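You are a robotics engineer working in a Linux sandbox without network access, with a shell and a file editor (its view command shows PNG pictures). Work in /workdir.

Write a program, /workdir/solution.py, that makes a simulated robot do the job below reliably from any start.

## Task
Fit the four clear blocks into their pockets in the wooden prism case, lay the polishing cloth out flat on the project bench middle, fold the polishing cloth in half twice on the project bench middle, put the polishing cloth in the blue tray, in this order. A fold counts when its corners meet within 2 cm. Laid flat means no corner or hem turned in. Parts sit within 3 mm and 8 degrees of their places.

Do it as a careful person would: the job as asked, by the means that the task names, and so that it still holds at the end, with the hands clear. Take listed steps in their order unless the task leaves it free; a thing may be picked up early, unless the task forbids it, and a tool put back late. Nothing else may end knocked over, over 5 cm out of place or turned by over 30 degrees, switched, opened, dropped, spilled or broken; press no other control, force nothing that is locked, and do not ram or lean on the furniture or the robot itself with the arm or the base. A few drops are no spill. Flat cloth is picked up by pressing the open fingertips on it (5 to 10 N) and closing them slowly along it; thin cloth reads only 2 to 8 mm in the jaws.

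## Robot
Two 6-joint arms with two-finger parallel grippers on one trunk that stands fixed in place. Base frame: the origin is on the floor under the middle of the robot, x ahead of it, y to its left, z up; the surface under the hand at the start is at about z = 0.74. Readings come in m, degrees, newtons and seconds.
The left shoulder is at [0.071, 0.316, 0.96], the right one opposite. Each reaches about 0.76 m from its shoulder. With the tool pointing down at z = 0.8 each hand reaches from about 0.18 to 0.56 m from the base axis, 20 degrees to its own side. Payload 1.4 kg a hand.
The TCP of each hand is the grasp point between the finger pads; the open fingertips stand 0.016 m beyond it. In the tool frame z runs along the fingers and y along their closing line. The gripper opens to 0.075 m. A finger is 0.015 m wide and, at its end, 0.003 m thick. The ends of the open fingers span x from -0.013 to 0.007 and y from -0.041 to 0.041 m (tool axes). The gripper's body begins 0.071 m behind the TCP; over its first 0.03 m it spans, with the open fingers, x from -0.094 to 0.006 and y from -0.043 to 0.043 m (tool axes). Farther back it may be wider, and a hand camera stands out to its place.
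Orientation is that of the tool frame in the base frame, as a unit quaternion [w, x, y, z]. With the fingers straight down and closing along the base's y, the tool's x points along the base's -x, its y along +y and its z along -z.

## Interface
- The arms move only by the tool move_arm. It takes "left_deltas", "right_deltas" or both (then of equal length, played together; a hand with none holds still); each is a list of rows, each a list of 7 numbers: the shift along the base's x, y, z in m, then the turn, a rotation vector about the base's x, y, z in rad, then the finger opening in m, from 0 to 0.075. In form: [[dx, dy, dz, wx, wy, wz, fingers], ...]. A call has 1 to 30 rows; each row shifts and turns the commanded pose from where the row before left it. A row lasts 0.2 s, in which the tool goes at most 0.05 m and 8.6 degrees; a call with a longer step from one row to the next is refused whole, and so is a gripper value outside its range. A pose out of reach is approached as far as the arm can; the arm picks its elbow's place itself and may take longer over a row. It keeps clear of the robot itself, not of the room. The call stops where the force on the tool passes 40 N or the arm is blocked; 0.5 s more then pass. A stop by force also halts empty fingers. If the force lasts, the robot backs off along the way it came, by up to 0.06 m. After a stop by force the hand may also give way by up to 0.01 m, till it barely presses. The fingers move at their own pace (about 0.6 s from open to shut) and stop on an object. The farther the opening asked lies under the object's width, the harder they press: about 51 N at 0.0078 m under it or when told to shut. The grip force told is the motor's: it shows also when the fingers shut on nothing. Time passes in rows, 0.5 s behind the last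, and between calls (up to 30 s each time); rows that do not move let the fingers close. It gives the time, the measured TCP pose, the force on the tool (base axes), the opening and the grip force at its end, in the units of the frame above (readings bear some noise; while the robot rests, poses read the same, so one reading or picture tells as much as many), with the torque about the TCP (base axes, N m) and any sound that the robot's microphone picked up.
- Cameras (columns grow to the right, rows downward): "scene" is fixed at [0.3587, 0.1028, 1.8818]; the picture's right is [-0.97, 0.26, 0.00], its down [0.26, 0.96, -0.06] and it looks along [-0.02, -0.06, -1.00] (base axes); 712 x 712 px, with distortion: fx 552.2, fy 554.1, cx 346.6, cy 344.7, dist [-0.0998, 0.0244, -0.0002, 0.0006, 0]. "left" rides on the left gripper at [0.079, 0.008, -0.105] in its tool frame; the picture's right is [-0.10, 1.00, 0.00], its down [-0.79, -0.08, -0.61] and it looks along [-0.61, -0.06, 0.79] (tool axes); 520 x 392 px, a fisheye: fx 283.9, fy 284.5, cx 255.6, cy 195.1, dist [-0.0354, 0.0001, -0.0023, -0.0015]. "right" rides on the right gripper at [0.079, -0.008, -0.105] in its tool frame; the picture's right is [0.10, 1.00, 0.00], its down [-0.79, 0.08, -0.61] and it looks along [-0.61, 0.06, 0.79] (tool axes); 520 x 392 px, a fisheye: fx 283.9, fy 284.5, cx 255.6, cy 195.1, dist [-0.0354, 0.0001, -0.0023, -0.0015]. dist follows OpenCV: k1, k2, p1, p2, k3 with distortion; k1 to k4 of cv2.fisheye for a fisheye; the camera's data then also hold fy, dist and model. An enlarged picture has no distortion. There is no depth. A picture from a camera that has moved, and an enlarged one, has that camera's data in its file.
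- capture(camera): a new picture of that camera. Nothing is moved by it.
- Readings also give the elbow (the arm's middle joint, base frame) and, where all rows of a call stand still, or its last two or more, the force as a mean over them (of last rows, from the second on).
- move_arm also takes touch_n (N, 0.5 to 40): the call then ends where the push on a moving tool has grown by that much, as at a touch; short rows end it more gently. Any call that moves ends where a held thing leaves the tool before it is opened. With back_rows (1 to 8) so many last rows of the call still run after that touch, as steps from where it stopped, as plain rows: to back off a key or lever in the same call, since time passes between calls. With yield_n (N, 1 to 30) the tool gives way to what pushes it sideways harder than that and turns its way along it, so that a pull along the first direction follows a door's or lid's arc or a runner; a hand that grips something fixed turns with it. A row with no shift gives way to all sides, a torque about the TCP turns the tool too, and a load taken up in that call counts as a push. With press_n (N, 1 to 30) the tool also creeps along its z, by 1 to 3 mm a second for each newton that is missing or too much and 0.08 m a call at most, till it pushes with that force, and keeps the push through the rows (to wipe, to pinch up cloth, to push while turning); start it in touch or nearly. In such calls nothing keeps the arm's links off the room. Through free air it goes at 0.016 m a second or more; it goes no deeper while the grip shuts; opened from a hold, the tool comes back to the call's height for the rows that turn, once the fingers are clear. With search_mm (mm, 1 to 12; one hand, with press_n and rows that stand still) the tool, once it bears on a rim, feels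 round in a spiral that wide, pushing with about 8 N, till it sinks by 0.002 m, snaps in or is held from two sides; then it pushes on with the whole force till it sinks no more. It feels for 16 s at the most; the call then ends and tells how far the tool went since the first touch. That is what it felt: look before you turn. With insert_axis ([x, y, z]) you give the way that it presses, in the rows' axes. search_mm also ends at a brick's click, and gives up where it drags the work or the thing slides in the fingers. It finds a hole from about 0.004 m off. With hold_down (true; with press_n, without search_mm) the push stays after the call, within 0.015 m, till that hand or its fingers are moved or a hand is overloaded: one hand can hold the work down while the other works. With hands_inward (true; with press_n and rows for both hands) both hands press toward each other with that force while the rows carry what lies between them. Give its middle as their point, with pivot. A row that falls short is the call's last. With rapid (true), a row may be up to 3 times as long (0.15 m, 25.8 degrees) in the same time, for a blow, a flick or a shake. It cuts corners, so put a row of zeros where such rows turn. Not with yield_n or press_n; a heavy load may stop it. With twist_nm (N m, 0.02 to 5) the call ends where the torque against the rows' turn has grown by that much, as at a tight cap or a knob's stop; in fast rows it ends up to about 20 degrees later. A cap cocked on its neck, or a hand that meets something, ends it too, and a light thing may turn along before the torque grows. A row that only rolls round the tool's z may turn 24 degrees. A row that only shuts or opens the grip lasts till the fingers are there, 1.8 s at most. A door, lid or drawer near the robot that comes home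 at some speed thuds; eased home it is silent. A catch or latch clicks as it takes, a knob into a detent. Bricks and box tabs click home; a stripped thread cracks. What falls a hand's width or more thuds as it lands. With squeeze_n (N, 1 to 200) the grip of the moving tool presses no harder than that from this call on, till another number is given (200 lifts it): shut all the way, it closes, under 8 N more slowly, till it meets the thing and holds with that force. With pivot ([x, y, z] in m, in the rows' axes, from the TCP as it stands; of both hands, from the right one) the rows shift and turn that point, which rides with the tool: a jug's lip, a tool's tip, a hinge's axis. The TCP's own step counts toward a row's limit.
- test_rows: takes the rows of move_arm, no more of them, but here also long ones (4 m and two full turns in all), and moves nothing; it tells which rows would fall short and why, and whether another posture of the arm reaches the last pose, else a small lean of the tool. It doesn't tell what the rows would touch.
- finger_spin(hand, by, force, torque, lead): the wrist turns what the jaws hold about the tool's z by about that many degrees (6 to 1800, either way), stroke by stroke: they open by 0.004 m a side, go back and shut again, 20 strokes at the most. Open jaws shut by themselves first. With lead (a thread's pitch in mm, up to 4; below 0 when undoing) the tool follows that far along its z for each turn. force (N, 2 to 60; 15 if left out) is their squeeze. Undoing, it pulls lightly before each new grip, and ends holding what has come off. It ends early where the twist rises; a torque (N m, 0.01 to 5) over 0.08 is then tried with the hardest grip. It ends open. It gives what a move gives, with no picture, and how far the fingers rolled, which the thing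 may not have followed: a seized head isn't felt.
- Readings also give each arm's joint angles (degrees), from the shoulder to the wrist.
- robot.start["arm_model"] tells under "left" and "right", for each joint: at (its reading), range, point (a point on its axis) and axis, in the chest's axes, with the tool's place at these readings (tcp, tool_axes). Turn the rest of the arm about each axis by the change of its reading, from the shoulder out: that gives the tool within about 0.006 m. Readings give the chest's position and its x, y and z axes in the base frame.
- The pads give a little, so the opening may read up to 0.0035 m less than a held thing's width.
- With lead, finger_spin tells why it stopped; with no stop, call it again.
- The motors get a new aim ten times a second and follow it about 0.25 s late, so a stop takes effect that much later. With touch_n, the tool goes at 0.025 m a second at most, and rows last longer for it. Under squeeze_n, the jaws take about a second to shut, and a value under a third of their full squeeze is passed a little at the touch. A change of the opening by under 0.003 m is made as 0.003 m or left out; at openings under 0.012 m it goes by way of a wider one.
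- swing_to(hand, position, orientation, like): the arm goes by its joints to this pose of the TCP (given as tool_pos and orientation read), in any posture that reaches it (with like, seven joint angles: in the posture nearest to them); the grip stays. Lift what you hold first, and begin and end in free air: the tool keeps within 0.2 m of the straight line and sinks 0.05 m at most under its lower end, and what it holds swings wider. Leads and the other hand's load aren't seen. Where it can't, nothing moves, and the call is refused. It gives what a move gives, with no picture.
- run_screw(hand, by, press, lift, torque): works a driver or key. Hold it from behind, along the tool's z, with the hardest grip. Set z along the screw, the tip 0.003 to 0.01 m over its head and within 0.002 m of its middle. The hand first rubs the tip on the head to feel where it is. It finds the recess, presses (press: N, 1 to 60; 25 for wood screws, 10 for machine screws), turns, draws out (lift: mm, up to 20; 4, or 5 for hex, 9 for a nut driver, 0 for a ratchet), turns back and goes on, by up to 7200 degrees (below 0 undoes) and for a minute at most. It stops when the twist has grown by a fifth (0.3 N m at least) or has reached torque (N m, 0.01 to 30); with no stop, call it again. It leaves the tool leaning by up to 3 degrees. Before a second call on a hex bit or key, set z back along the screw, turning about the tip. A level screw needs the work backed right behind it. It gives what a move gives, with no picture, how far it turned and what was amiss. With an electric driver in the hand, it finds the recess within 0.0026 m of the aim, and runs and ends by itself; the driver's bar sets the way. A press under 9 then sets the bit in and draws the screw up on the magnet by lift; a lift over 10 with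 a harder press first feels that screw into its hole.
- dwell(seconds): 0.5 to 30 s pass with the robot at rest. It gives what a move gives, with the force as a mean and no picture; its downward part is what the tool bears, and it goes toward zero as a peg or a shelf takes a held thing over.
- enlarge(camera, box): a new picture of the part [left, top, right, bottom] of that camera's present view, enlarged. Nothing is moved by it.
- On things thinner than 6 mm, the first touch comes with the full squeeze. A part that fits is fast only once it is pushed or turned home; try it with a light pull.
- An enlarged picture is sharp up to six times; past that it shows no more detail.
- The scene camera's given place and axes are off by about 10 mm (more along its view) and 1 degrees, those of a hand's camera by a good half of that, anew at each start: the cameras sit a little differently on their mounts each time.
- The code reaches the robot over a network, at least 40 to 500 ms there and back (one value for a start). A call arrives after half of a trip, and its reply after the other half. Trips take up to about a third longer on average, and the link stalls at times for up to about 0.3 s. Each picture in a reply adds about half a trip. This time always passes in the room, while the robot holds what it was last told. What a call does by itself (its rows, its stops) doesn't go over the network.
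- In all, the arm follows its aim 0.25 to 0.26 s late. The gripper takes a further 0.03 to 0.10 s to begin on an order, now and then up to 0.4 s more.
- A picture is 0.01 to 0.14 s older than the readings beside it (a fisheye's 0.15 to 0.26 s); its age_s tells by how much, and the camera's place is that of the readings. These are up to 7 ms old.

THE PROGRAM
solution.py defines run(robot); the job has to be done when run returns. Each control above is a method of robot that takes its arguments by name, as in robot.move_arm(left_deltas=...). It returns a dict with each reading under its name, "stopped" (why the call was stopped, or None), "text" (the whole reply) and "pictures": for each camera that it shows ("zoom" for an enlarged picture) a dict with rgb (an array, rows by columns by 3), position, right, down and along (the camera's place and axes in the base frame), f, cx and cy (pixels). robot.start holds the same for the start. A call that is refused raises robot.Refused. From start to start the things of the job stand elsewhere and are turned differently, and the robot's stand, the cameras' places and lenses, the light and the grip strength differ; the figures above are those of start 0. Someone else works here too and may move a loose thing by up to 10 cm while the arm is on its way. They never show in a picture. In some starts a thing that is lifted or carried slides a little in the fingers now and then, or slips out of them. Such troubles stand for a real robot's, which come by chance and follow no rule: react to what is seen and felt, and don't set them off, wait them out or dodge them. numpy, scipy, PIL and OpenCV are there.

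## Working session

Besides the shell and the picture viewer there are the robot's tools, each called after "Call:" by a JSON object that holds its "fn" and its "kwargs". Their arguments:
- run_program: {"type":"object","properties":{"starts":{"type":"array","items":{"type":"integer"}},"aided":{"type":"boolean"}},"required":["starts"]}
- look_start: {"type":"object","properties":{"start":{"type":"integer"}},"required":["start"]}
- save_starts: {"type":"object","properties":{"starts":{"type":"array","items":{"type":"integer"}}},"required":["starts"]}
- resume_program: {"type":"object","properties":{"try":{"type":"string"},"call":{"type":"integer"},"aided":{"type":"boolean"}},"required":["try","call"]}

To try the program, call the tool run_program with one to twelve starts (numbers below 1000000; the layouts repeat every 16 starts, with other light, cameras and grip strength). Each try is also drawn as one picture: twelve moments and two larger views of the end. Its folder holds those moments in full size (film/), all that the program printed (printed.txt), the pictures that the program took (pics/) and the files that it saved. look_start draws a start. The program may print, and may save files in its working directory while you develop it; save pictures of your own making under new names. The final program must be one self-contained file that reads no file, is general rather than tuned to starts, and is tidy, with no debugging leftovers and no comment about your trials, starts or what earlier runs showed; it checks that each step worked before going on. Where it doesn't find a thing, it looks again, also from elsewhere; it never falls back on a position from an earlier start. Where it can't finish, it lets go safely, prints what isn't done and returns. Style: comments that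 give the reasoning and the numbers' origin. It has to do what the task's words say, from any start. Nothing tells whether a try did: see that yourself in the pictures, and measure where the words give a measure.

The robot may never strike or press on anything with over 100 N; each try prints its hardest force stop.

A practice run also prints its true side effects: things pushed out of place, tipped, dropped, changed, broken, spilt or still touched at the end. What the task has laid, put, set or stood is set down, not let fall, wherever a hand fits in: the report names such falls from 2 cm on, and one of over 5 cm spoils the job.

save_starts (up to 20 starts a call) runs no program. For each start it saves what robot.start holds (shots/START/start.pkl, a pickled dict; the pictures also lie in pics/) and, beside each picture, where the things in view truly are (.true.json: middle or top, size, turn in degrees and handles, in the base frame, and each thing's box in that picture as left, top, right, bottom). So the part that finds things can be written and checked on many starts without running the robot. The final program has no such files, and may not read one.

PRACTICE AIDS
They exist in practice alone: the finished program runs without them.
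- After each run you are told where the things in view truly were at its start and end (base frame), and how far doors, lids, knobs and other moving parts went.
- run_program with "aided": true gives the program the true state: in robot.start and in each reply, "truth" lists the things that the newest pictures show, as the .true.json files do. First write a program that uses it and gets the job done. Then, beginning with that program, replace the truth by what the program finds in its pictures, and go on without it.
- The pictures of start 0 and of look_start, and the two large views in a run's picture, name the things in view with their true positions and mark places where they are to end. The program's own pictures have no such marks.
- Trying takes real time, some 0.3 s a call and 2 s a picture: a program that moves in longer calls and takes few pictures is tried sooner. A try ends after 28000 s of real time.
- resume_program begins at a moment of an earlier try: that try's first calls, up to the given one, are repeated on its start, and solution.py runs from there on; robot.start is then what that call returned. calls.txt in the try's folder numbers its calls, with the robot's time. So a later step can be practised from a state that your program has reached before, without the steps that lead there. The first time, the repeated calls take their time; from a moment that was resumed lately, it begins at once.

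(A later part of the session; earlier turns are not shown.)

```bash
cd /workdir && cat src/j_cloth.py src/k_clothhands.py
```

```text
# ---------------------------------------------------------------------------
# Seeing the cloth
# ---------------------------------------------------------------------------

SIDE = 0.345

Tip = namedtuple("Tip", "place inward clean")      # clean: from 0 to 1, how like a corner of the cloth it is


def redness(rgb):
    return np.log((rgb[..., 0] + 8) / (rgb[..., 1] + 8))


def line_through(points):
    """The line that fits the points: their middle, its direction from first to last, and how far they stray."""
    middle = points.mean(0)
    _, spreads, axes = np.linalg.svd(points - middle, full_matrices=False)
    return middle, axes[0] * np.sign(axes[0] @ (points[-1] - points[0])), spreads[1] / math.sqrt(len(points))


class Lie:
    """How the cloth lies, by its outline seen from above."""

    def __init__(self, view, low, high, z=BENCH_Z + 0.002):
        self.plan = plan = Plan(view, low, high, 0.001, z)
        cue = redness(cv2.GaussianBlur(plan.rgb, (0, 0), 0.8))
        # The cloth's redness is about 0.6 over the bench's, the board's 0.2, the sheen of a fold's 0.35.
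        light = plan.rgb.sum(-1)
        mask = plan.seen & (cue > 0.3 + np.percentile(cue[plan.seen & (light > np.percentile(light[plan.seen], 80))], 30))
        core = blobs_in(ndimage.binary_opening(mask, iterations=5), 0.003, plan.step)
        if not core:
            raise Trouble("the cloth can't be seen")
        self.mask = ndimage.binary_fill_holes(ndimage.binary_dilation(core[0], iterations=15, mask=ndimage.binary_opening(mask)))
        contour = max(cv2.findContours(self.mask.astype(np.uint8), cv2.RETR_EXTERNAL, cv2.CHAIN_APPROX_NONE)[0], key=len)
        if cv2.contourArea(contour, oriented=True) < 0:
            contour = np.ascontiguousarray(contour[::-1])
        self.rim = plan.place(contour[:, 0])        # anticlockwise
        self.vertices = plan.place(cv2.approxPolyDP(contour, 5, True)[:, 0])
        self.share = self.mask.sum() * plan.step ** 2 / SIDE ** 2
        self.middle = plan.xy[self.mask].mean(0)
        self.depths = cv2.distanceTransform(self.mask.astype(np.uint8), cv2.DIST_L2, 5) * plan.step

    def depth(self, points):
        """How far points lie inside the outline; 0 outside."""
        return sample(self.depths, (np.asarray(points)[..., :2] - self.plan.low) / self.plan.step)

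    def rim_from(self, point):
        return np.roll(self.rim, -np.linalg.norm(self.rim - point, axis=1).argmin(), 0)

    def tips(self):
        """The pointed places of the outline. At a corner of the cloth two straight hems meet squarely."""
        tips = []
        for point in self.vertices:
            rim = self.rim_from(point)
            (a, onward, stray_a), (b, back, stray_b) = line_through(rim[6:55]), line_through(rim[-6:-55:-1])
            angle = (heading(back) - heading(onward)) % (2 * math.pi)
            if 0 < angle < 145 * DEG:
                meeting = a + onward * cross2(b - a, back) / cross2(onward, back)
                blunt = np.linalg.norm(rim - meeting, axis=1).min()
                clean = math.exp(-((angle - 90 * DEG) / (12 * DEG)) ** 2 - ((stray_a + stray_b) / 0.003) ** 2 - (blunt / 0.007) ** 2)
                tips.append(Tip(meeting if blunt < 0.005 else point, unit(onward + back), clean))
        return tips

    def bulge(self, a, b):
        """How far the shorter stretch of the outline between two of its points strays from a straight line."""
        rim = self.rim_from(a)
        end = np.linalg.norm(rim - b, axis=1).argmin()
        return min(np.abs(cross2(part - a, unit(b - a))).max() for part in (rim[:end + 1], rim[end:]))


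# ---------------------------------------------------------------------------
# Handling cloth. Moves are given for the fingertips; the hands lean as their reach demands.
# ---------------------------------------------------------------------------

FINGERTIP = vec(0.004, 0, TIP)
PINCH_SPAN = 0.04       # a narrower pinch often fails to raise a pleat in this cloth
PINCH_FORCE = 8.0


def fingertip(T):
    return apply(T, FINGERTIP)


def tip_pose(tip, facing, lean):
    R = tool_axes(facing, lean)
    return pose(R, tip - R @ FINGERTIP)


def stance_of(T):
    """(facing, lean) of a tool whose closing line is level."""
    facing = heading(T[:3, 1]) - math.pi / 2
    return vec(wrap(facing), math.atan2(T[:3, 2] @ along(facing), -T[2, 2]))


class ClothHands:
    def __init__(self, place):
        self.place, self.rig, self.room = place, place.rig, place.room
        self.facing_play = 30 * DEG

    def strain(self, hand, tip, stance, facing, other):
        """How awkward a stance is where `facing` is wanted; from 50 on it can't be taken.
        `other` is the bulk of the other arm."""
        T = tip_pose(tip, *stance)
        q = hand.joints(T)
        margins = vec((spare(q) - 2 * DEG) / (12 * DEG), self_clearance(q) / 0.02,
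                      (self.room.body_clearance(hand, T) - 0.005) / 0.02 if tip[2] < BENCH_Z + 0.2 else 1,
                      1 if other is None else (space_between(hand.bulk(T), other) - 0.015) / 0.04)
        return ((wrap(stance[0] - facing) / self.facing_play) ** 2 + ((stance[1] - 10 * DEG) / (40 * DEG)) ** 2
                + 3 * (np.maximum(0, 1 - margins) ** 2).sum() + 50 * (margins.min() < 0))

    def best_stance(self, hand, tip, facing, near=None, other=None):
        """(strain, stance) for the fingertips at a point; the search starts from the stance `near`."""
        def best_of(stances):
            return min((self.strain(hand, tip, stance, facing, other), *stance) for stance in stances)

        best = (math.inf,) if near is None else best_of([near])
        if best[0] > 50:
            best = min(best, best_of(itertools.product(facing + vec(-50, -25, 0, 25, 50) * DEG, np.arange(-16, 90, 11) * DEG)))
        for step in vec(8, 4, 2) * DEG:
            while (nearby := best_of(best[1:] + step * np.array([[1, 0], [-1, 0], [0, 1], [0, -1]])))[0] < best[0]:
                best = nearby
        return best[0], vec(*best[1:])

    def poses_for(self, goals, near=None):
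        """The summed strain and the tool poses for {hand: (fingertip, facing)}, with the arms clear of each other."""
        stances, strains = {hand: near and stance_of(near[hand]) for hand in goals}, {}
        bulks = {}
        for hand in list(goals) * len(goals):
            other = next((bulk for owner, bulk in bulks.items() if owner is not hand), None)
            strains[hand], stances[hand] = self.best_stance(hand, *goals[hand], stances[hand], other)
            bulks[hand] = hand.bulk(tip_pose(goals[hand][0], *stances[hand]))
            if len(bulks) == 2 and space_between(*bulks.values()) > 0.055:
                break
        return sum(strains.values()), {hand: tip_pose(goals[hand][0], *stances[hand]) for hand in goals}

    def lead(self, *stations, speed=0.12, **options):
        """Leads hands together through stations, each {hand: (fingertip, facing)}. Says whether they got there."""
        hands = list(stations[0])
        poses, ways = {hand: hand.aim for hand in hands}, {hand: [] for hand in hands}
        last = np.array([[*fingertip(hand.aim), stance_of(hand.aim)[0]] for hand in hands])
        for station in stations:
            goal = np.array([[*station[hand][0], station[hand][1]] for hand in hands])
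            goal[:, 3] = last[:, 3] + wrap(goal[:, 3] - last[:, 3])
            pieces = int(np.linalg.norm((goal - last)[:, :3], axis=1).max() / 0.06) + 1
            for marks in np.linspace(last, goal, pieces + 1)[1:]:
                strain, onward = self.poses_for({hand: (mark[:3], mark[3]) for hand, mark in zip(hands, marks)}, poses)
                if strain > 50:
                    log('  strained', marks.ravel(), [stance_of(T) / DEG for T in onward.values()])
                rows = max(rows_needed(poses[hand], onward[hand], speed) for hand in hands)
                for hand in hands:
                    ways[hand] += line(poses[hand], onward[hand], rows=rows)
                poses = onward
            last = goal
        stopped = self.rig.play({hand: eased(hand.aim, way) for hand, way in ways.items()}, **options)
        if stopped:
            log('  STOP', stopped, [l for l in self.rig.robot.last['text'].split('\n') if 'row' in l])
        return not stopped

    def grip_for(self, hand, lie, point, facing, margin):
        """(strain, pose) of the pinch nearest to a point that has both fingertips `margin` inside the outline."""
        spots = at_height(box_points((-0.05, -0.05, 0), (0.05, 0.05, 0), (51, 51, 1))[:, :2] + point[:2], BENCH_Z)
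        tip, stance = spots[np.argmin(np.linalg.norm(spots[:, :2] - point[:2], axis=1) + (lie.depth(spots) < 0.015))], None
        for _ in range(2):
            strain, stance = self.best_stance(hand, tip, facing, stance)
            across = along(stance[0] + math.pi / 2) * (PINCH_SPAN / 2 + 0.0015)
            depths = np.minimum(lie.depth(spots + across), lie.depth(spots - across))
            tip = spots[np.argmin(np.linalg.norm(spots[:, :2] - point[:2], axis=1) + 20 * np.maximum(0, margin - depths))]
        T = tip_pose(tip, *stance)
        return strain + 50 * (self.room.clearance(apply(raised(T, 0.004), finger_points(PINCH_SPAN)), bench=False) < 0.003), T

    def holds(self, hand):
        """Shut on nothing the jaws read 0; one pleat of this cloth reads 1.6 mm."""
        return 0.0007 < hand.opening < 0.012

    def hover(self, poses, span=PINCH_SPAN):
        """Takes hands through free air to just over their pinches."""
        goals = {hand: (fingertip(T) + 0.085 * EZ, stance_of(T)[0]) for hand, T in poses.items()}
        ways = {hand: free_way(self.room, hand, hand.aim, T) for hand, T in self.poses_for(goals, poses)[1].items()}
        if self.rig.play(ways, {hand: span for hand in ways}):
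            log('  STOP hover', [l for l in self.rig.robot.last['text'].split('\n') if 'row' in l])

    def pinch(self, poses, force=PINCH_FORCE, shut=0.0):
        """Presses the open fingertips on the cloth and shuts them slowly; says whether they all hold it."""
        rig, poses = self.rig, dict(poses)
        rig.play({hand: eased(hand.aim, line(hand.aim, raised(T, 0.012), rows=4)) for hand, T in poses.items()})
        ways = {}
        for hand, T in poses.items():
            poses[hand] = T = shifted(T, -np.clip(gap(hand.aim, hand.at)[:3], -0.004, 0.004) * vec(1, 1, 0))
            ways[hand] = line(hand.aim, T, rows=2) + line(T, hand.pressing(T, force), rows=3)
        stopped = rig.play({hand: way + way[-1:] * 9 for hand, way in ways.items()}, {hand: shut + (hand.grip - shut) * np.r_[np.ones(6), np.linspace(1, 0, 8)] for hand in ways})
        if stopped:
            log('  STOP pinch', stopped)
            rig.play({hand: way[-1:] * 4 for hand, way in ways.items()}, {hand: np.linspace(hand.opening, shut, 4) for hand in ways})
        for hand, T in poses.items():
            log('  ', rig.robot.n, hand.side, 'shut', (gap(T, hand.at) * S6).round(1), 'F', hand.force, hand.opening, rig.robot.last[hand.side + '_grasp_force'], (stance_of(T) / DEG).round())
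        rig.play({hand: line(hand.aim, T, rows=2) + [raised(T, 0.012)] for hand, T in poses.items()})
        log('   up', [hand.opening for hand in poses])
        return all(map(self.holds, poses))

    def stretch(self, span, facing):
        """Moves the hands apart till the cloth between them is taut, which shows as their lag behind
        their aims (about 2 N at 6 mm each). Gives the distance of the fingertips with that pull eased."""
        left, right = self.rig.hands
        apart = along(facing + math.pi / 2)
        while True:
            distance = (fingertip(left.at) - fingertip(right.at)) @ apart
            lag = (fingertip(left.aim) - fingertip(right.aim)) @ apart - distance
            log('   stretch', round(distance, 3), round(lag * 1e3, 1), left.opening, right.opening)
            if lag > 0.012 or distance > 1.45 * SIDE or not (self.holds(left) and self.holds(right)):
                return distance - 0.25 * lag
            step = 0.009 + max(0, span - distance) / 2
            if not self.lead({hand: (fingertip(hand.aim) + apart * hand.sign * step, facing) for hand in (left, right)}, speed=0.08):
                return distance

    def let_go(self, *hands, rise=0.07):
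        self.rig.play({hand: [hand.aim] * 4 for hand in hands}, {hand: np.linspace(0.016, PINCH_SPAN, 4) for hand in hands})
        self.lead({hand: (fingertip(hand.aim) + rise * EZ, stance_of(hand.aim)[0]) for hand in hands})
```

```bash
cd /workdir && cat src/e_room.py src/h_setup.py src/dev.py src/cx.py src/cm.py
```

```text
# ---------------------------------------------------------------------------
# Keeping clear of the room
# ---------------------------------------------------------------------------

class Room:
    """The bench, the wall at its left end, and what stands on the bench, as prisms by name."""

    def __init__(self, front, left):
        self.front, self.left = front, left
        self.things = {}

    def clearance(self, points, ignore=(), bench=True):
        """How far the nearest of the points stays from all that (3 cm counts as far)."""
        least = min(0.03, self.left - 0.01 - points[:, 1].max(), points[:, 2].min() - BENCH_Z if bench else 1)
        low, high = points.min(0) - 0.03, points.max(0) + 0.03
        for name, (prism, T) in self.things.items():
            if name not in ignore and np.all(np.abs(T[:2, 3] - (low + high)[:2] / 2) < (high - low)[:2] / 2 + prism.radius):
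                least = min(least, prism.distance(apply(inverse(T), points)).min())
        return least

    def within(self, name, point):
        """How far a point lies inside a thing's outline, seen from above (below 0: outside)."""
        if name not in self.things:
            return -1.0
        prism, T = self.things[name]
        return -outside_by(prism.outline, apply(inverse(T), point))

    def body_clearance(self, hand, T):
        """The same for the hand's body and camera, and for the wrist, which is 9 cm thick."""
        frames = link_frames(hand.joints(T))
        wrist = np.array([apply(frames[2], JOINT_POINTS[3]), apply(frames[3], JOINT_POINTS[4])]) * vec(1, hand.sign, 1)
        return self.clearance(np.r_[apply(T, HAND_BODY), wrist + 0.045 * EY, wrist - 0.045 * EZ])

    def in_free_air(self, T):
        """Whether the whole hand is a hand's width over the bench, and off the wall."""
        points = apply(T, np.concatenate([HAND_BODY] + fingers_at(OPEN)))
        return points[:, 2].min() > BENCH_Z + 0.095 and points[:, 1].max() < self.left - 0.04


def resting_pose(hand, inward=False):
    """Close to the trunk, where the arm hides nothing in the bench's middle and is out of the other's
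    way. Turned inward, the left arm uncovers the board too."""
    side = -hand.sign if inward else hand.sign
    return pose(tool_axes(side * (75 if side < 0 else 55) * DEG), (0.13, hand.shoulder[1] + side * 0.21, 0.98))


def free_way(room, hand, A, B):
    """A way through free air from A to B: direct if that is clear, else by way of a high pose
    in front of the shoulder."""
    for stops in ([B], [pose(tool_axes(-20 * DEG), hand.shoulder + vec(0.28, -0.08, 0)), B]):
        way = []
        for T in stops:
            way += sweep(hand, way[-1] if way else A, T)
        lowest = min(apply(T, HAND_BODY)[:, 2].min() for T in (A, B))
        farthest = max(apply(T, HAND_BODY)[:, 1].max() for T in (A, B))
        points = np.concatenate([apply(T, HAND_BODY) for T in way])
        if (points[:, 2].min() > min(lowest - 0.01, BENCH_Z + 0.095)
                and points[:, 1].max() < max(farthest + 0.003, room.left - 0.04)):
            break
    return eased(A, way)


def viewpoints_round(room, hand, target, distances):
    """Tool poses in free air from which the hand's camera sees the target."""
    poses = []
    for facing in heading(target - hand.shoulder) + np.arange(-100, 101, 25) * DEG:
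        for lean in vec(-35, -15, 5, 25) * DEG:
            for roll in vec(-15, 0, 15) * DEG:
                for distance in distances:
                    T = viewpoint(hand, target, distance, tool_axes(facing, lean) @ turn(EX * roll))
                    if room.in_free_air(T) and hand.reaches(T, margin=5 * DEG):
                        poses.append(T)
    return poses


# ---------------------------------------------------------------------------
# Getting to know the place
# ---------------------------------------------------------------------------

CASE = CaseShape()
THING_NAMES = {CASE: "case", TRAY: "tray", BOARD: "board"}


def blobs_in(mask, least, step):
    """The mask's separate parts of at least this area (m2), the largest first."""
    labels, count = ndimage.label(mask)
    areas = np.bincount(labels.ravel())[1:] * step ** 2
    return [labels == i + 1 for i in np.argsort(-areas) if areas[i] >= least]


def hull_of(points):
    """The anticlockwise convex outline of level points, without its finest corners."""
    hull = cv2.convexHull(np.asarray(points[:, :2], np.float32))
    return cv2.approxPolyDP(hull, 0.002, True)[:, 0].astype(float)


class Place:
    """The robot at its bench: travel through free air, and what the scene camera tells."""

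    def __init__(self, rig):
        self.rig = rig
        front, left = find_bench_corner(rig.scene)
        self.room = Room(front, left - 0.04)        # before calibration the wall may be 4 cm nearer

    def travel(self, hand, T, grip=None):
        """Takes a hand to T through free air; says whether it got there."""
        way = free_way(self.room, hand, hand.aim, T)
        return self.rig.play({hand: way}, None if grip is None else {hand: grip}) is None

    def park(self, board_in_view=False):
        """Takes both hands to their resting poses, the right one first if the left is to turn inward."""
        goals = {hand: resting_pose(hand, board_in_view and hand is self.rig.left) for hand in self.rig.hands[::-1]}
        for attempt in range(3):
            ways = {hand: free_way(self.room, hand, hand.aim, T) for hand, T in goals.items()
                    if np.linalg.norm(gap(hand.aim, T)[:3]) > 0.03}
            if attempt or board_in_view:
                for hand, way in ways.items():
                    self.rig.play({hand: way})
            elif ways:
                self.rig.play(ways)

    def bench_map(self, view, z=BENCH_Z + 0.02):
        """The bench within the arms' reach, as a map, with its log colours less the bare bench's."""
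        room = self.room
        plan = Plan(view, (room.front - 0.04, room.left - 1.2), (room.front + 0.66, room.left), 0.002, z)
        logs = np.log(cv2.GaussianBlur(plan.rgb, (0, 0), 1) + 8)
        plan.logs = logs - np.median(logs[plan.seen & (plan.xy[..., 0] > room.front + 0.03)], 0)
        return plan

    def find(self, shape, view=None):
        """The case, tray or board by the scene camera: its pose and an enlarged view, or None."""
        view, room = view or self.rig.look(), self.room
        yaws = np.arange(0, {CASE: 360, TRAY: 90, BOARD: 180}[shape], 6) * DEG
        roughs = search_for(view, shape, (room.front - 0.08, room.left - 1.25), (room.front + 0.66, room.left + 0.04), yaws)
        T = max((fit_shape(shape, rough, [view], (0.01, 0.006, 0.004), LEVEL) for rough in roughs[:3]), key=lambda fit: fit[1])[0]
        zoom = self.rig.look(None, ball(T[:3, 3], shape.radius + 0.025))
        T, share = sight(zoom, shape, T, 0.02)
        log('find', THING_NAMES[shape], T[:3, 3], yaw_of(T) / DEG, share)
        return (T, zoom) if share > 0.4 else None

    def enter(self, shape, T):
        """Notes where the case, tray or board stands."""
        T = level_pose(*T[:2, 3], BENCH_Z, yaw_of(T))
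        self.room.things[THING_NAMES[shape]] = (CASE.box if shape is CASE else shape, T)
        return T

    def pose_of(self, shape):
        return self.room.things[THING_NAMES[shape]][1]

    def study(self, shape, visits):
        """Sightings of a thing for the calibration; `visits` lists (hand, how many views, from how far).
        They are taken again if the thing was moved meanwhile."""
        found = self.find(shape) or self.find(shape)
        for _ in range(3):
            if not found:
                break
            T, view = found
            sightings = [(None, view, shape, inverse(view.T) @ T)]
            T = self.enter(shape, T)
            for hand, count, distances in visits:
                poses = viewpoints_round(self.room, hand, T[:3, 3], distances)
                for outlook in spread_out(hand, poses, count) if poses else []:
                    self.travel(hand, outlook)
                    view = self.rig.look(hand)
                    seen, share = sight(view, shape, T, 0.06)
                    if share > 0.6:
                        sightings.append((hand, view, shape, inverse(view.T) @ seen))
                self.park()
            found = self.find(shape)
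            if found and np.linalg.norm((found[0] - T)[:2, 3]) < 0.003:
                return sightings
        raise Trouble(f"the {THING_NAMES[shape]} can't be made out")

    def get_ready(self):
        rig, sightings = self.rig, []
        self.park()
        for shape, visits in ((TRAY, [(rig.right, 6, (0.3, 0.38)), (rig.left, 3, (0.32, 0.42))]),
                              (CASE, [(rig.left, 7, (0.24, 0.3))])):
            sightings += self.study(shape, visits)
            things = {shape: self.pose_of(shape) for _, _, shape, _ in sightings}
            errors = calibrate(rig, things, sightings)
            log('calibrated', len(sightings), (errors * 1e3).round(1))
            for thing, T in things.items():
                self.enter(thing, T)
            self.room.front, self.room.left = find_bench_corner(rig.look())

    def survey(self):
        """With the arms out of the way, notes all that stands on the bench. Gives the bench's map."""
        self.park(board_in_view=True)
        view, things = self.rig.look(), self.room.things
        for shape, name in THING_NAMES.items():
            if name in things and fit_shape(shape, things[name][1], [view], (0.003,), LEVEL * 1e-4)[1] > 0.55:
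                continue        # it is where it was
            found = self.find(shape, view)
            if found:
                self.enter(shape, found[0])
        plan = self.bench_map(view)
        red, green, blue = plan.logs.transpose(2, 0, 1)
        plan.taken = plan.covered(apply(self.pose_of(TRAY), at_height(widened(TRAY.outline, 0.006), 0)))
        case = plan.covered(apply(self.pose_of(CASE), at_height(widened(CASE.box.outline, 0.006), 0)))
        # The cloth is far redder than the bench, and the shirt beside the wall far bluer.
        for name, mask, height in (("cloth", red - green > 0.33, 0.075), ("shirt", blue - red > 0.55, 0.09)):
            things.pop(name, None)
            for blob in blobs_in(ndimage.binary_opening(mask & ~plan.taken & ~case, iterations=2), 0.002, plan.step)[:1]:
                outline = hull_of(plan.xy[blob])
                things[name] = Prism(outline - outline.mean(0), 0, height), level_pose(*outline.mean(0), BENCH_Z, 0)
                plan.taken |= ndimage.binary_dilation(plan.covered(outline), iterations=5)
        return plan

# ---- development only
import pickle as _pk, time as _tm
class Rec:
    """wraps the robot; logs all replies"""
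    def __init__(s, robot):
        s.r=robot; s.start=robot.start; s.Refused=robot.Refused; s.n=0; s.f=open('log.pkl','wb'); s.truth={}
        s.keep('start',{},robot.start); s.t0=_tm.time()
    def keep(s,name,kw,r):
        for t in r.get('truth',[]): s.truth[t['name']]=t
        d={k:v for k,v in r.items() if k!='pictures'}
        d['pictures']={c:{a:b for a,b in p.items() if a!='rgb'} for c,p in r.get('pictures',{}).items()}
        _pk.dump((s.n,name,kw,d),s.f); s.f.flush()
    def note(s,_n,**kw):
        _pk.dump((s.n,'note:'+_n,kw,{}),s.f); s.f.flush()
    def __getattr__(s,name):
        f=getattr(s.r,name)
        def g(**kw):
            r=f(**kw); s.n+=1; s.last=r; s.keep(name,kw,r); return r
        return g
np.set_printoptions(precision=4,suppress=True,linewidth=170)
_LOG=[None]
def log(*a):
    if _LOG[0] is None: _LOG[0]=open('log.txt','w')
    print(*a,file=_LOG[0]); _LOG[0].flush()
S6=vec(1e3,1e3,1e3,57.3,57.3,57.3)
def szoom(rig,c,half):
    u=rig.scene.project(vec(*c)); k=half*rig.scene.f[0]/np.linalg.norm(rig.scene.T[:3,3]-vec(*c))
    return rig.robot.enlarge(camera='scene',box=[int(v) for v in np.clip(np.r_[u-k,u+k],0,711)])
def quick(robot):
    """Rig and Place with a stored calibration (or a new one); also after a resume. -> robot,rig,place,start number"""
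    resumed='scene' not in robot.start.get('pictures',{}) or robot.start.get('t',0)>0
    class Shim:
        def __getattr__(s,n): return getattr(robot,n)
    shim=Shim()
    if resumed:
        st=dict(robot.dwell(seconds=0.5)); st['pictures']={c:robot.capture(camera=c)['pictures'][c] for c in ('scene','left','right')}; shim.start=st
    rb=Rec(shim); rig=Rig(rb)
    if resumed:
        for h in rig.hands:
            h.grip=0.0 if h.opening<0.008 else h.opening
            rig.reset_command(h)
    place=Place(rig); key=tuple(np.round(rb.start['pictures']['scene']['position'],3).tolist())
    if key in CALS:
        s,hands,scene,corner=CALS[key]
        for h,c in zip(rig.hands,hands):
            q=h.joints(h.aim); h.base,h.offsets,h.mount=[np.array(a) for a in c]; h.aim=h.pose_at(q)
        rig.scene.T=np.array(scene)
        place.room.front,place.room.left=corner or find_bench_corner(rig.look())
    else:
        s=None; place.get_ready()
    rb.note('cal',hands=[(h.base,h.offsets,h.mount) for h in rig.hands],scene=rig.scene.T,front=place.room.front,left=place.room.left)
    return rb,rig,place,s
def cloth_look(place,tag):
    rig=place.rig; place.park(); view=rig.look(); plan=place.bench_map(view)
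    blob=blobs_in(ndimage.binary_opening(plan.logs[...,0]-plan.logs[...,1]>0.33,iterations=3),0.002,plan.step)[0]
    pts=plan.xy[blob]; low,high=pts.min(0)-0.05,pts.max(0)+0.05
    zoom=rig.look(None,at_height(np.r_[pts[::20]+0.04,pts[::20]-0.04,pts[::20]+[0.04,-0.04],pts[::20]-[0.04,-0.04]],BENCH_Z)); lie=Lie(zoom,low,high)
    t=rig.robot.truth['polishing cloth']; C=np.array(t['own_corners'])
    rig.robot.note('lie',tag=tag,low=low,high=high)
    log(rig.robot.n,tag,'open',t['lies_open'],'share',round(lie.share,2),'top',t['top_z'],'corners',C.ravel(),'sides',np.linalg.norm(C-np.roll(C,1,0),axis=1),'diag',np.linalg.norm(C[:2]-C[2:],axis=1))
    return lie,C
def rect_of(lie):
    """middle, direction of the long side, long, short"""
    c,(w,h),ang=cv2.minAreaRect(lie.rim.astype(np.float32)); ang*=DEG
    if h>w: w,h,ang=h,w,ang+math.pi/2
    return vec(*c,BENCH_Z),ang,w,h
# cloth montage: python3 cm.py run starts... -> rows of the 'lie' views as maps (x up, y left) with true corners
from rp import *
def lie_image(v,low,high,C=None,G=None,size=0.56,step=0.0012):
    c=(low+high)/2; plan=Plan(v,c-size/2,c+size/2,step,BENCH_Z+0.002); im=np.ascontiguousarray((plan.rgb*plan.seen[...,None]).astype(np.uint8).transpose(1,0,2)[::-1,::-1])
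    def px(p): u=(np.asarray(p[:2])-plan.low)/step; return (int(im.shape[1]-1-u[1]),int(im.shape[0]-1-u[0]))
    for i,p in enumerate(C if C is not None else []): cv2.circle(im,px(p),7,(0,255,0),1); cv2.putText(im,str(i),(px(p)[0]+8,px(p)[1]),0,.45,(0,120,0))
    for T in G or []:
        p=apply(T,vec(.003,0,TIP)); cv2.line(im,px(p+T[:3,1]*.015),px(p-T[:3,1]*.015),(0,0,255),2)
    return im
def lies_of(run):
    L,cal,rig,V,tr=replay_cal(run); out=[]
    for n,name,kw,r in L:
        if name=='note:lie': v=V[n]; out.append([v,kw['low'],kw['high'],np.array(v.truth['polishing cloth']['own_corners']) if 'polishing cloth' in v.truth else None,[],kw['tag']+f' #{n}'])
        if name=='note:pair' and out: out[-1][4]=out[-1][4]+list(kw['G'])
    return out
if __name__=='__main__':
    run=sys.argv[1]; ims=[]; labels=[]; rows=[]
    skip=int(os.environ.get('SKIP',0)); size=int(os.environ.get('SIZE',380))
    for s in sys.argv[2:]: rows.append([(lie_image(*o[:5]),f's{s} {o[5]}') for o in lies_of(f'/workdir/runs/{run}_start{s}')][skip:])
    cols=min(int(os.environ.get('COLS',5)),max(map(len,rows)))
    for r in rows:
        r=r+[(np.zeros((9,9,3),np.uint8),'')]*(-len(r)%cols if not os.environ.get('PACK') else 0); ims+=[a for a,b in r]; labels+=[b for a,b in r]
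    tile(ims,cols,size,'/workdir/v/a.png',labels)
```

```bash
cd /workdir && cat src/e9.py; echo ------; cat src/e19b.py; echo ------; cat src/e22b.py; echo -----; cat src/e15b.py; echo ----; cat src/e11b.py; cat build.sh mk.sh both.sh src/hm.py src/load.py
```

```text
def cloth_look(place,tag):
    rig=place.rig; place.park(); view=rig.look(); plan=place.bench_map(view)
    blob=blobs_in(ndimage.binary_opening(plan.logs[...,0]-plan.logs[...,1]>0.33,iterations=3),0.002,plan.step)[0]
    pts=plan.xy[blob]; low,high=pts.min(0)-0.05,pts.max(0)+0.05
    zoom=rig.look(None,at_height(np.r_[pts[::20]+0.04,pts[::20]-0.04,pts[::20]+[0.04,-0.04],pts[::20]-[0.04,-0.04]],BENCH_Z)); lie=Lie(zoom,low,high)
    t=rig.robot.truth['polishing cloth']; C=np.array(t['own_corners'])
    rig.robot.note('lie',tag=tag,low=low,high=high)
    log(rig.robot.n,tag,'open',t['lies_open'],'share',round(lie.share,2),'top',t['top_z'],'corners',C.ravel(),'sides',np.linalg.norm(C-np.roll(C,1,0),axis=1))
    log('     tips',[(t.place.round(3).tolist(),round(t.clean,2)) for t in lie.tips() if t.clean>0.05])
    return lie,C
def spread_round(place,ch,lie,yc,margin,away_ok):
    rig=place.rig; L,R=rig.hands; room=place.room; opts=[]
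    for a,b in itertools.permutations(lie.tips(),2):
        d=b.place-a.place; D=np.linalg.norm(d)
        if 0.17<D<0.41 and d[1]>0.05:
            opts.append((a.clean+b.clean+3*min(D,SIDE)/SIDE+1.5*(lie.share>0.35)*math.exp(-((D-SIDE)/0.06)**2-(lie.bulge(a.place,b.place)/0.03)**2),a,b))
    best=(-1e9,)
    for score,a,b in sorted(opts,key=lambda o:-o[0]):
        if score<best[0]: break
        f=heading(b.place-a.place)-math.pi/2
        G={h:ch.grip_for(h,lie,t.place,f,margin if t.clean>0.3 else 0.01) for h,t in ((R,a),(L,b))}
        score-=0.15*sum(g[0] for g in G.values())
        if score>best[0]: best=(score,a,b,f,{h:g[1] for h,g in G.items()})
    score,a,b,f,G=best
    log(' pair',score,a,b); rig.robot.note('pair',G=list(G.values()))
    if score<-2: raise Trouble('no pair')
    for h,T in G.items():
        if not ch.pinch(h,T):
            log(' missed'); ch.let_go(*[k for k in (R,L) if k is h or ch.holds(k)]); return
    span=np.linalg.norm(fingertip(L.aim)-fingertip(R.aim))
    away=away_ok and lie.share>0.65 and (lie.middle-a.place)@along(f)[:2]<0
    near=max(0.255,room.front+0.035)
    def at(x,z,span): return {h:(vec(x,yc+h.sign*span/2,BENCH_Z+z),0.0) for h in (L,R)}
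    def go(*marks,**kw): return ch.lead({h:[m[h] for m in marks] for h in (L,R)},**kw)
    x0=near-0.03 if away else near+SIDE-0.02
    go({h:(fingertip(h.aim)+0.08*EZ+(along(f)*(-0.04 if away else 0)),f) for h in (L,R)},at(0.36,0.39,span-0.02),speed=0.15)
    span=ch.stretch(span,0.0)
    go(at(x0,0.37,span))
    if away: go(at(x0,0.35,span),at(x0+0.05,0.315,span),at(near+SIDE-0.035,0.02,span),at(near+SIDE-0.015,0.004,span))
    else: go(at(x0,0.35,span),at(x0-0.05,0.315,span),at(near+0.01,0.025,span),at(near-0.005,0.004,span))
    log(rig.robot.n,' laid',away,span,[gap(h.aim,h.at)[:3]*1e3 for h in (L,R)])
    ch.let_go(L,R)
def square_of(lie):
    (c,(w,h),ang)=cv2.minAreaRect(lie.rim.astype(np.float32)); ang=ang*DEG
    yaw=wrap(ang,math.pi/2)
    if abs(wrap(ang-yaw,math.pi))>0.5: w,h=h,w
    return vec(*c,BENCH_Z),yaw,w,h
def run(robot):
    robot,rig,place,s=quick(robot); L,R=rig.hands; room=place.room; ch=ClothHands(place)
    k=[0,1,2,3,9,10].index(s); margin=[0.006,0.01,0.014][k%3]; away_ok=k not in (1,5); log('start',s,margin,away_ok)
    try:
        place.survey(); room.things.pop('cloth',None)
        tray=place.pose_of(TRAY); yc=apply(tray,TRAY.corners)[:,1].max()+0.015+SIDE/2
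        yc=max(yc,room.left-0.59-0.045); log('yc',yc)
        for rnd in range(6):
            lie,C=cloth_look(place,f'r{rnd}')
            if robot.truth['polishing cloth']['lies_open']>0.93: break
            spread_round(place,ch,lie,yc+0.03*(lie.share<0.35),margin,away_ok)
        else: raise Trouble('not flat')
        # first fold
        c,yaw,w,h=square_of(lie); log('square',c,yaw/DEG,w,h); u,v=along(yaw),along(yaw+math.pi/2)
        G={hd:ch.grip_for(hd,lie,c+u*w/2+v*hd.sign*h/2,yaw,margin) for hd in (R,L)}; robot.note('pair',G=[g[1] for g in G.values()])
        for hd,(st,T) in G.items(): log('pinch',st,ch.pinch(hd,T))
        paths={}
        for hd,(st,T) in G.items():
            p=fingertip(T); r=(p-c)@u; base=p-u*r
            paths[hd]=[(base+u*r*a+EZ*z,yaw) for a,z in ((0.85,0.05),(0.4,0.11),(-0.2,0.12),(-0.8,0.06),(-1,0.025),(-1,0.007))]
        ch.lead(paths,0.1); ch.let_go(L,R)
        lie,C=cloth_look(place,'fold1')
        c,yaw,w,h=square_of(lie); log('strip',c,yaw/DEG,w,h); u,v=along(yaw),along(yaw+math.pi/2)
        f=yaw-math.pi/2 if k%2==0 else yaw
        st,T=ch.grip_for(L,lie,c+v*h/2,f,margin); robot.note('pair',G=[T]); log('pinch',st,ch.pinch(L,T))
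        p=fingertip(T); r=(p-c)@v; base=p-v*r
        ch.lead({L:[(base+v*r*a+EZ*z,f) for a,z in ((0.85,0.05),(0.4,0.11),(-0.2,0.12),(-0.8,0.06),(-1,0.025),(-1,0.009))]},0.1); ch.let_go(L)
        lie,C=cloth_look(place,'fold2')
    except Exception:
        import traceback; log(traceback.format_exc())
    log('end',robot.n,robot.last.get('t'),_tm.time()-robot.t0)
------
def line_station(ch,mid,ang,span,facings):
    return {h:(mid+along(ang)*h.sign*span/2,ang+f) for h,f in facings.items()}
def tr(rig,tag,hand=None):
    rig.look(hand or rig.right); C=np.array(rig.robot.truth['polishing cloth']['own_corners']); l=rig.robot.last
    log('   ',rig.robot.n,tag,'op',[h.opening for h in rig.hands],'C',C.ravel(),'0-1',((C[0]-C[1])*1e3).round(),'3-2',((C[3]-C[2])*1e3).round())
def middle_fold(place,ch,c,ang,width,length,to,to_ang,way,jaw,margin=0.010,shut=0.0,force=9):
    rig=place.rig; L,R=rig.hands; span=width-2*margin; ch.facing_play=8*DEG
    F={R:0.0,L:math.pi}; st,G=ch.poses_for(line_station(ch,c,ang,span,F)); rig.robot.note('pair',G=list(G.values()))
    ch.hover(G,jaw); ch.pinch(G,force,shut)
    if R.opening>0.005: log('jam'); return
    pass; log('grasp',[rig.robot.last[h.side+'_grasp_force'] for h in (L,R)]); tr(rig,'up'); rig.look(L)
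    ch.facing_play=20*DEG; d=along(to_ang+way*math.pi/2); hang=length/2-jaw/2; end=to+d*(length/4-jaw/2+0.005)
    def S(p,z,a=to_ang): return line_station(ch,p+EZ*z,a,span,F)
    ch.lead(S(c,hang+0.03,ang)); log('grasp',[rig.robot.last[h.side+'_grasp_force'] for h in (L,R)]); tr(rig,'hang'); rig.look(L)
    ch.lead(S(end-d*(hang*1.25+0.06),hang+0.035),S(end-d*hang*1.25,hang-0.003),S(end-d*0.02,0.02),S(end,0.007),speed=0.12); tr(rig,'laid'); rig.look(L)
    ch.let_go(L,R)
def run(robot):
    robot,rig,place,s=quick(robot); L,R=rig.hands; room=place.room; ch=ClothHands(place)
    try:
        lie,C=cloth_look(place,'fold1'); c,ang,w,h=rect_of(lie); a=wrap(ang,math.pi)+math.pi/2; log('rect',c,a/DEG,w,h)
        middle_fold(place,ch,c+along(a)*(MR-ML)/2+along(a-math.pi/2)*OFF,a,0.178,0.345,vec(0.40,0.07,BENCH_Z),90*DEG,WAY,JAW,(MR+ML)/2,SHUT,FORCE)
        lie,C=cloth_look(place,'fold2')
    except Exception:
        import traceback; log(traceback.format_exc())
    log('end',robot.n,_tm.time()-robot.t0)
------
def line_station(ch,mid,ang,span,facings):
    return {h:(mid+along(ang)*h.sign*span/2,ang+f) for h,f in facings.items()}
def tr(rig,tag,hand=None):
    rig.look(hand or rig.right); C=np.array(rig.robot.truth['polishing cloth']['own_corners']); l=rig.robot.last
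    log('   ',rig.robot.n,tag,'op',[h.opening for h in rig.hands],'C',C.ravel(),'0-1',((C[0]-C[1])*1e3).round(),'3-2',((C[3]-C[2])*1e3).round())
def middle_fold(place,ch,c,ang,width,length,to,to_ang,way,jaw,margin,fl,force=5):
    rig=place.rig; L,R=rig.hands; span=width-2*margin; ch.facing_play=8*DEG
    F={R:0.0,L:fl}; st,G=ch.poses_for(line_station(ch,c,ang,span,F)); rig.robot.note('pair',G=list(G.values()))
    ch.hover(G,jaw); ch.pinch(G,force)
    ch.facing_play=20*DEG; d=along(to_ang+way*math.pi/2); hang=length/2-jaw/2; end=to+d*(length/4-jaw/2+0.005)
    def S(p,z,a=to_ang): return line_station(ch,p+EZ*z,a,span,F)
    ch.lead(S(c,hang+0.03,ang)); tr(rig,'hang'); rig.look(L)
    ch.lead(S(end-d*(hang*1.25+0.06),hang+0.035),S(end-d*hang*1.25,hang-0.003),S(end-d*0.02,0.02),S(end,0.007),speed=0.12)
    ch.let_go(L,R)
def run(robot):
    robot,rig,place,s=quick(robot); L,R=rig.hands; room=place.room; ch=ClothHands(place)
    try:
        lie,C=cloth_look(place,'flat'); c,ang,w,h=rect_of(lie); a=wrap(ang,math.pi/2)+math.pi/2
        middle_fold(place,ch,c,a,0.345,0.345,vec(0.44,0.11,BENCH_Z),A1*DEG,W1,0.045,0.012,0.0)
        lie,C=cloth_look(place,'fold1'); c,ang,w,h=rect_of(lie); a=wrap(ang,math.pi)+math.pi/2; log('rect',c,a/DEG,w,h)
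        middle_fold(place,ch,c,a,0.178,0.345,vec(0.40,0.07,BENCH_Z),90*DEG,1,0.054,0.018,math.pi)
        lie,C=cloth_look(place,'fold2')
    except Exception:
        import traceback; log(traceback.format_exc())
    log('end',robot.n,_tm.time()-robot.t0)
-----
def line_station(ch,mid,ang,span,facings):
    """hands on a line with heading ang (from right to left)"""
    return {h:(mid+along(ang)*h.sign*span/2,ang+f) for h,f in facings.items()}
def middle_fold(place,ch,c,ang,width,length,to,to_ang,way,jaw,margin=0.010):
    rig=place.rig; L,R=rig.hands; span=width-2*margin; ch.facing_play=8*DEG
    opts=[]
    for fl in (0,math.pi):
        F={R:0.0,L:fl}; st,G=ch.poses_for(line_station(ch,c,ang,span,F))
        st2=ch.poses_for(line_station(ch,to+along(to_ang+way*math.pi/2)*length/4,to_ang,span,F))[0]; opts.append((st+st2,fl,F,G))
    log('strain',[(round(o[0],1),o[1]) for o in opts]); st,fl,F,G=min(opts,key=lambda o:o[0]); rig.robot.note('pair',G=list(G.values()))
    ch.hover(G,jaw); ch.pinch(G,9)
    ch.facing_play=20*DEG; d=along(to_ang+way*math.pi/2); hang=length/2-jaw/2; end=to+d*(length/4-jaw/2+0.005)
    def S(p,z,a=to_ang): return line_station(ch,p+EZ*z,a,span,F)
    ch.lead(S(c,hang+0.02,ang),S(end-d*(hang*1.25+0.06),hang+0.035)); log('hang',L.opening,R.opening); rig.look(L); rig.look(R)
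    ch.lead(S(end-d*hang*1.25,hang-0.003),S(end-d*0.02,0.02),S(end,0.007),speed=0.12); rig.look(L); rig.look(R)
    ch.let_go(L,R)
def run(robot):
    robot,rig,place,s=quick(robot); L,R=rig.hands; room=place.room; ch=ClothHands(place)
    try:
        if FIRST:
            lie,C=cloth_look(place,'flat'); c,ang,w,h=rect_of(lie); a=wrap(ang,math.pi/2)+math.pi/2
            middle_fold(place,ch,c,a,0.345,0.345,vec(0.46,0.09,BENCH_Z),25*DEG,1,0.04)
        lie,C=cloth_look(place,'fold1'); c,ang,w,h=rect_of(lie); a=wrap(ang,math.pi)+math.pi/2; log('rect',c,a/DEG,w,h)
        middle_fold(place,ch,c,a,0.172,0.345,vec(0.40,0.07,BENCH_Z),90*DEG,WAY,JAW,0.012)
        lie,C=cloth_look(place,'fold2')
    except Exception:
        import traceback; log(traceback.format_exc())
    log('end',robot.n,_tm.time()-robot.t0)
----
def line_station(ch,mid,ang,span,facings):
    """hands on a line with heading ang (from right to left)"""
    return {h:(mid+along(ang)*h.sign*span/2,ang+f) for h,f in facings.items()}
def scoop_poses(ch,hand,edge,outward,facing,span,out,roll,still):
    """poses while the jaws shut; the outer fingertip starts `out` beyond the edge, on the bench"""
    ch.facing_play=3*DEG; st,stance=ch.best_stance(hand,edge,facing)
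    R=tool_axes(facing,stance[1]); sg=np.sign(R[:,1]@outward); R=turn(np.cross(EZ,outward)*roll)@R
    Ts=[]; gs=np.linspace(span,0,9)
    for g in gs:
        outer=edge+outward*(out-(span-g)*(1+still)/2)
        Ts.append(pose(R,outer-R@(FINGERTIP+sg*EY*(g/2+0.0015))))
    return st,Ts,gs
def scoop(ch,hand,edge,outward,facing,span=0.04,out=0.006,roll=2.5*DEG,still=1,force=8):
    rig=ch.rig; st,Ts,gs=scoop_poses(ch,hand,edge,outward,facing,span,out,roll,still)
    rig.play({hand:eased(hand.aim,free_way(ch.room,hand,hand.aim,raised(Ts[0],0.05)) if np.linalg.norm(gap(hand.aim,Ts[0])[:3])>0.15 else line(hand.aim,raised(Ts[0],0.04)))+eased(raised(Ts[0],0.04),line(raised(Ts[0],0.04),raised(Ts[0],0.01),rows=3))},{hand:span})
    miss=np.clip(gap(hand.aim,hand.at)[:3],-0.004,0.004)*vec(1,1,0); Ts=[shifted(T,-miss) for T in Ts]
    rig.play({hand:line(hand.aim,Ts[0],rows=2)+line(Ts[0],hand.pressing(Ts[0],force),rows=3)})
    log('  down',(gap(Ts[0],hand.at)*S6).round(1),hand.force); rig.look(hand)
    rig.play({hand:[hand.pressing(T,force) for T in Ts[1:]]+[hand.pressing(Ts[-1],force)]},{hand:np.r_[gs[1:],0]})
    log('  ',rig.robot.n,'shut',(gap(Ts[-1],hand.at)*S6).round(1),hand.force,hand.opening); rig.look(hand)
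    rig.play({hand:line(hand.aim,Ts[-1],rows=2)+[raised(Ts[-1],0.012)]})
    return Ts
def run(robot):
    robot,rig,place,s=quick(robot); L,R=rig.hands; room=place.room; ch=ClothHands(place)
    try:
        lie,C=cloth_look(place,'flat'); c,ang,w,h=rect_of(lie); a=wrap(ang,math.pi/2)+math.pi/2
        span=0.325; F={R:0.0,L:0.0}; ch.facing_play=8*DEG
        st,G=ch.poses_for(line_station(ch,c,a,span,F)); ch.hover(G); ch.pinch(G)
        end=vec(0.53,c[1],BENCH_Z); ch.facing_play=20*DEG
        def S(x,z): return line_station(ch,end+EX*x+EZ*z,90*DEG,span,F)
        ch.lead(line_station(ch,c+0.10*EZ,a,span,F),S(-0.17,0.19),S(-0.25,0.19),S(-0.19,0.15),S(-0.02,0.02),S(0,0.007),speed=0.12)
        ch.let_go(L,R)
        trials=[(0.115,dict(roll=7*DEG,force=6)),(-0.115,dict(still=0)),(0.06,dict(span=0.028,roll=5*DEG)),(-0.06,dict(span=0.055,roll=4*DEG)),(0,dict())]
        lie,C=cloth_look(place,'fold1'); c,ang,w,h=rect_of(lie); ang=wrap(ang-math.pi/2,math.pi)+math.pi/2; u=along(ang); o=along(ang+math.pi/2); log('rect',c,ang/DEG,w,h)
        for dy,kw in trials:
            near=lie.rim[(np.abs((lie.rim-c[:2])@u[:2]-dy)<0.006)&((lie.rim-c[:2])@o[:2]>0)].mean(0); edge=vec(*near,BENCH_Z)
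            log('trial',dy,kw,edge); Ts=scoop(ch,R,edge,o,ang,**kw)
            rig.move(R,raised(Ts[-1],0.04),speed=0.08); log('   up',R.opening); rig.look(R)
            if dy==0: break
            back=shifted(Ts[-1],o*0.012)
            rig.move(R,raised(back,0.005),speed=0.08); rig.play({R:[R.aim]*2+line(R.aim,raised(R.aim,0.04),rows=2)},{R:0.04})
        # fold 2
        rig.move(R,raised(Ts[-1],0.008),speed=0.08)
        ch.facing_play=8*DEG; far=c-o*(h/2-0.012); st,G=ch.poses_for({L:(far,ang-math.pi/2),R:(fingertip(R.aim),ang)}); log('strain',st); G={L:G[L]}
        ch.hover(G); ch.pinch(G); ch.facing_play=15*DEG
        pR,pL=fingertip(R.aim)*vec(1,1,0)+EZ*BENCH_Z,far; pR=pR+o*0.006
        def S(y,z): return {R:(pR+u*y+EZ*z,ang),L:(pL+u*y+EZ*z,ang-math.pi/2)}
        ch.lead(S(0.03,0.10),S(0.12,0.2)); rig.look(R); rig.look(L); log('hang',L.opening,R.opening)
        ch.lead(S(0.16,0.19),S(0.10,0.15),S(-0.07,0.02),S(-0.09,0.008)); ch.let_go(L,R)
        lie,C=cloth_look(place,'fold2')
    except Exception:
        import traceback; log(traceback.format_exc())
    log('end',robot.n,_tm.time()-robot.t0)
#!/bin/bash
# build.sh eN : library + dev + experiment
cd /workdir; cat src/[a-z]_*.py src/dev.py src/cals.py src/$1.py > solution.py; python3 -m py_compile solution.py && python3 -m pyflakes solution.py 2>/dev/null | head
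#!/bin/bash
# mk.sh eN 'python line' : builds solution.py from cx.py + eNb.py + the line
cd /workdir; (cat src/cx.py src/$1b.py; echo "$2") > src/$1.py; ./build.sh $1; python3 -c "import ast;ast.parse(open('solution.py').read())"; date
#!/bin/bash
# both.sh run start : lies on top, hand views below -> v/b.png
cd /workdir/src; COLS=${HC:-4} K=${K:-1} CROP=${CROP:-90,0,430,250} python3 hm.py $1_start$2; SIZE=${SIZE:-450} python3 cm.py $1 $2; python3 -c "
from PIL import Image; import numpy as np
a,b=[np.array(Image.open('../v/'+f)) for f in ('a.png','b.png')]; w=max(a.shape[1],b.shape[1])
Image.fromarray(np.vstack([np.pad(x,((0,0),(0,w-x.shape[1]),(0,0))) for x in (a,b)])).save('../v/b.png')"
# hand-camera montage: python3 hm.py runfolder [camera] ; env CROP=l,t,r,b K=scale COLS FIRST LAST
import sys,os,cv2; from load import *
L=load('/workdir/runs/'+sys.argv[1]); cams=sys.argv[2:] or ['left','right']; ims=[]
l,t,r,b=map(int,os.environ.get('CROP','160,70,360,230').split(',')); k=float(os.environ.get('K',2)); cols=int(os.environ.get('COLS',3))
for n,cam,p,last,tr in shots(L):
    if cam in cams and int(os.environ.get('FIRST',0))<=n<=int(os.environ.get('LAST',9999)):
        im=cv2.resize(pic(p)['rgb'][t:b,l:r],None,fx=k,fy=k,interpolation=cv2.INTER_CUBIC); cv2.putText(im,f'{n} {cam} {last[cam+"_opening"]}',(4,14),0,.5,(0,255,0)); ims.append(im)
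ims+=[ims[0]*0]*(-len(ims)%cols); Image.fromarray(np.vstack([np.hstack(ims[i:i+cols]) for i in range(0,len(ims),cols)])).save('/workdir/v/b.png')
import pickle, glob, os, numpy as np
from PIL import Image
def load(run):
    """-> list of (n,name,kw,reply) with pictures holding 'file' (rgb on demand via pic())"""
    L=[]
    with open(os.path.join(run,'log.pkl'),'rb') as f:
        while True:
            try: L.append(pickle.load(f))
            except Exception: break
    files={}
    for f in sorted(glob.glob(run+'/pics/*.png'),key=lambda f:int(os.path.basename(f).split('_')[0])):
        files.setdefault(os.path.basename(f).split('_')[1][:-4],[]).append(f)
    need={}
    for n,name,kw,r in L:
        for c in r.get('pictures',{}): need[c]=need.get(c,0)+1
    for c in files:
        extra=len(files[c])-need.get(c,0)
        if extra>0: files[c]=files[c][extra:]
    for n,name,kw,r in L:
        for c,p in r.get('pictures',{}).items():
            p['file']=files[c].pop(0) if files.get(c) else None
    return L
def pic(p):
    p=dict(p); p['rgb']=np.array(Image.open(p['file']).convert('RGB')); return p
def shots(L):
    """(n, camera asked for, picture, last readings, truth)"""
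    out=[]; last=None; truth={}
    for n,name,kw,r in L:
        if 'left_tool_pos' in r: last=r
        truth=dict(truth); truth.update({t['name']:t for t in r.get('truth',[])})
        if name in('capture','enlarge'):
            out.append((n,kw['camera'],list(r['pictures'].values())[0],last,truth))
    return out
```

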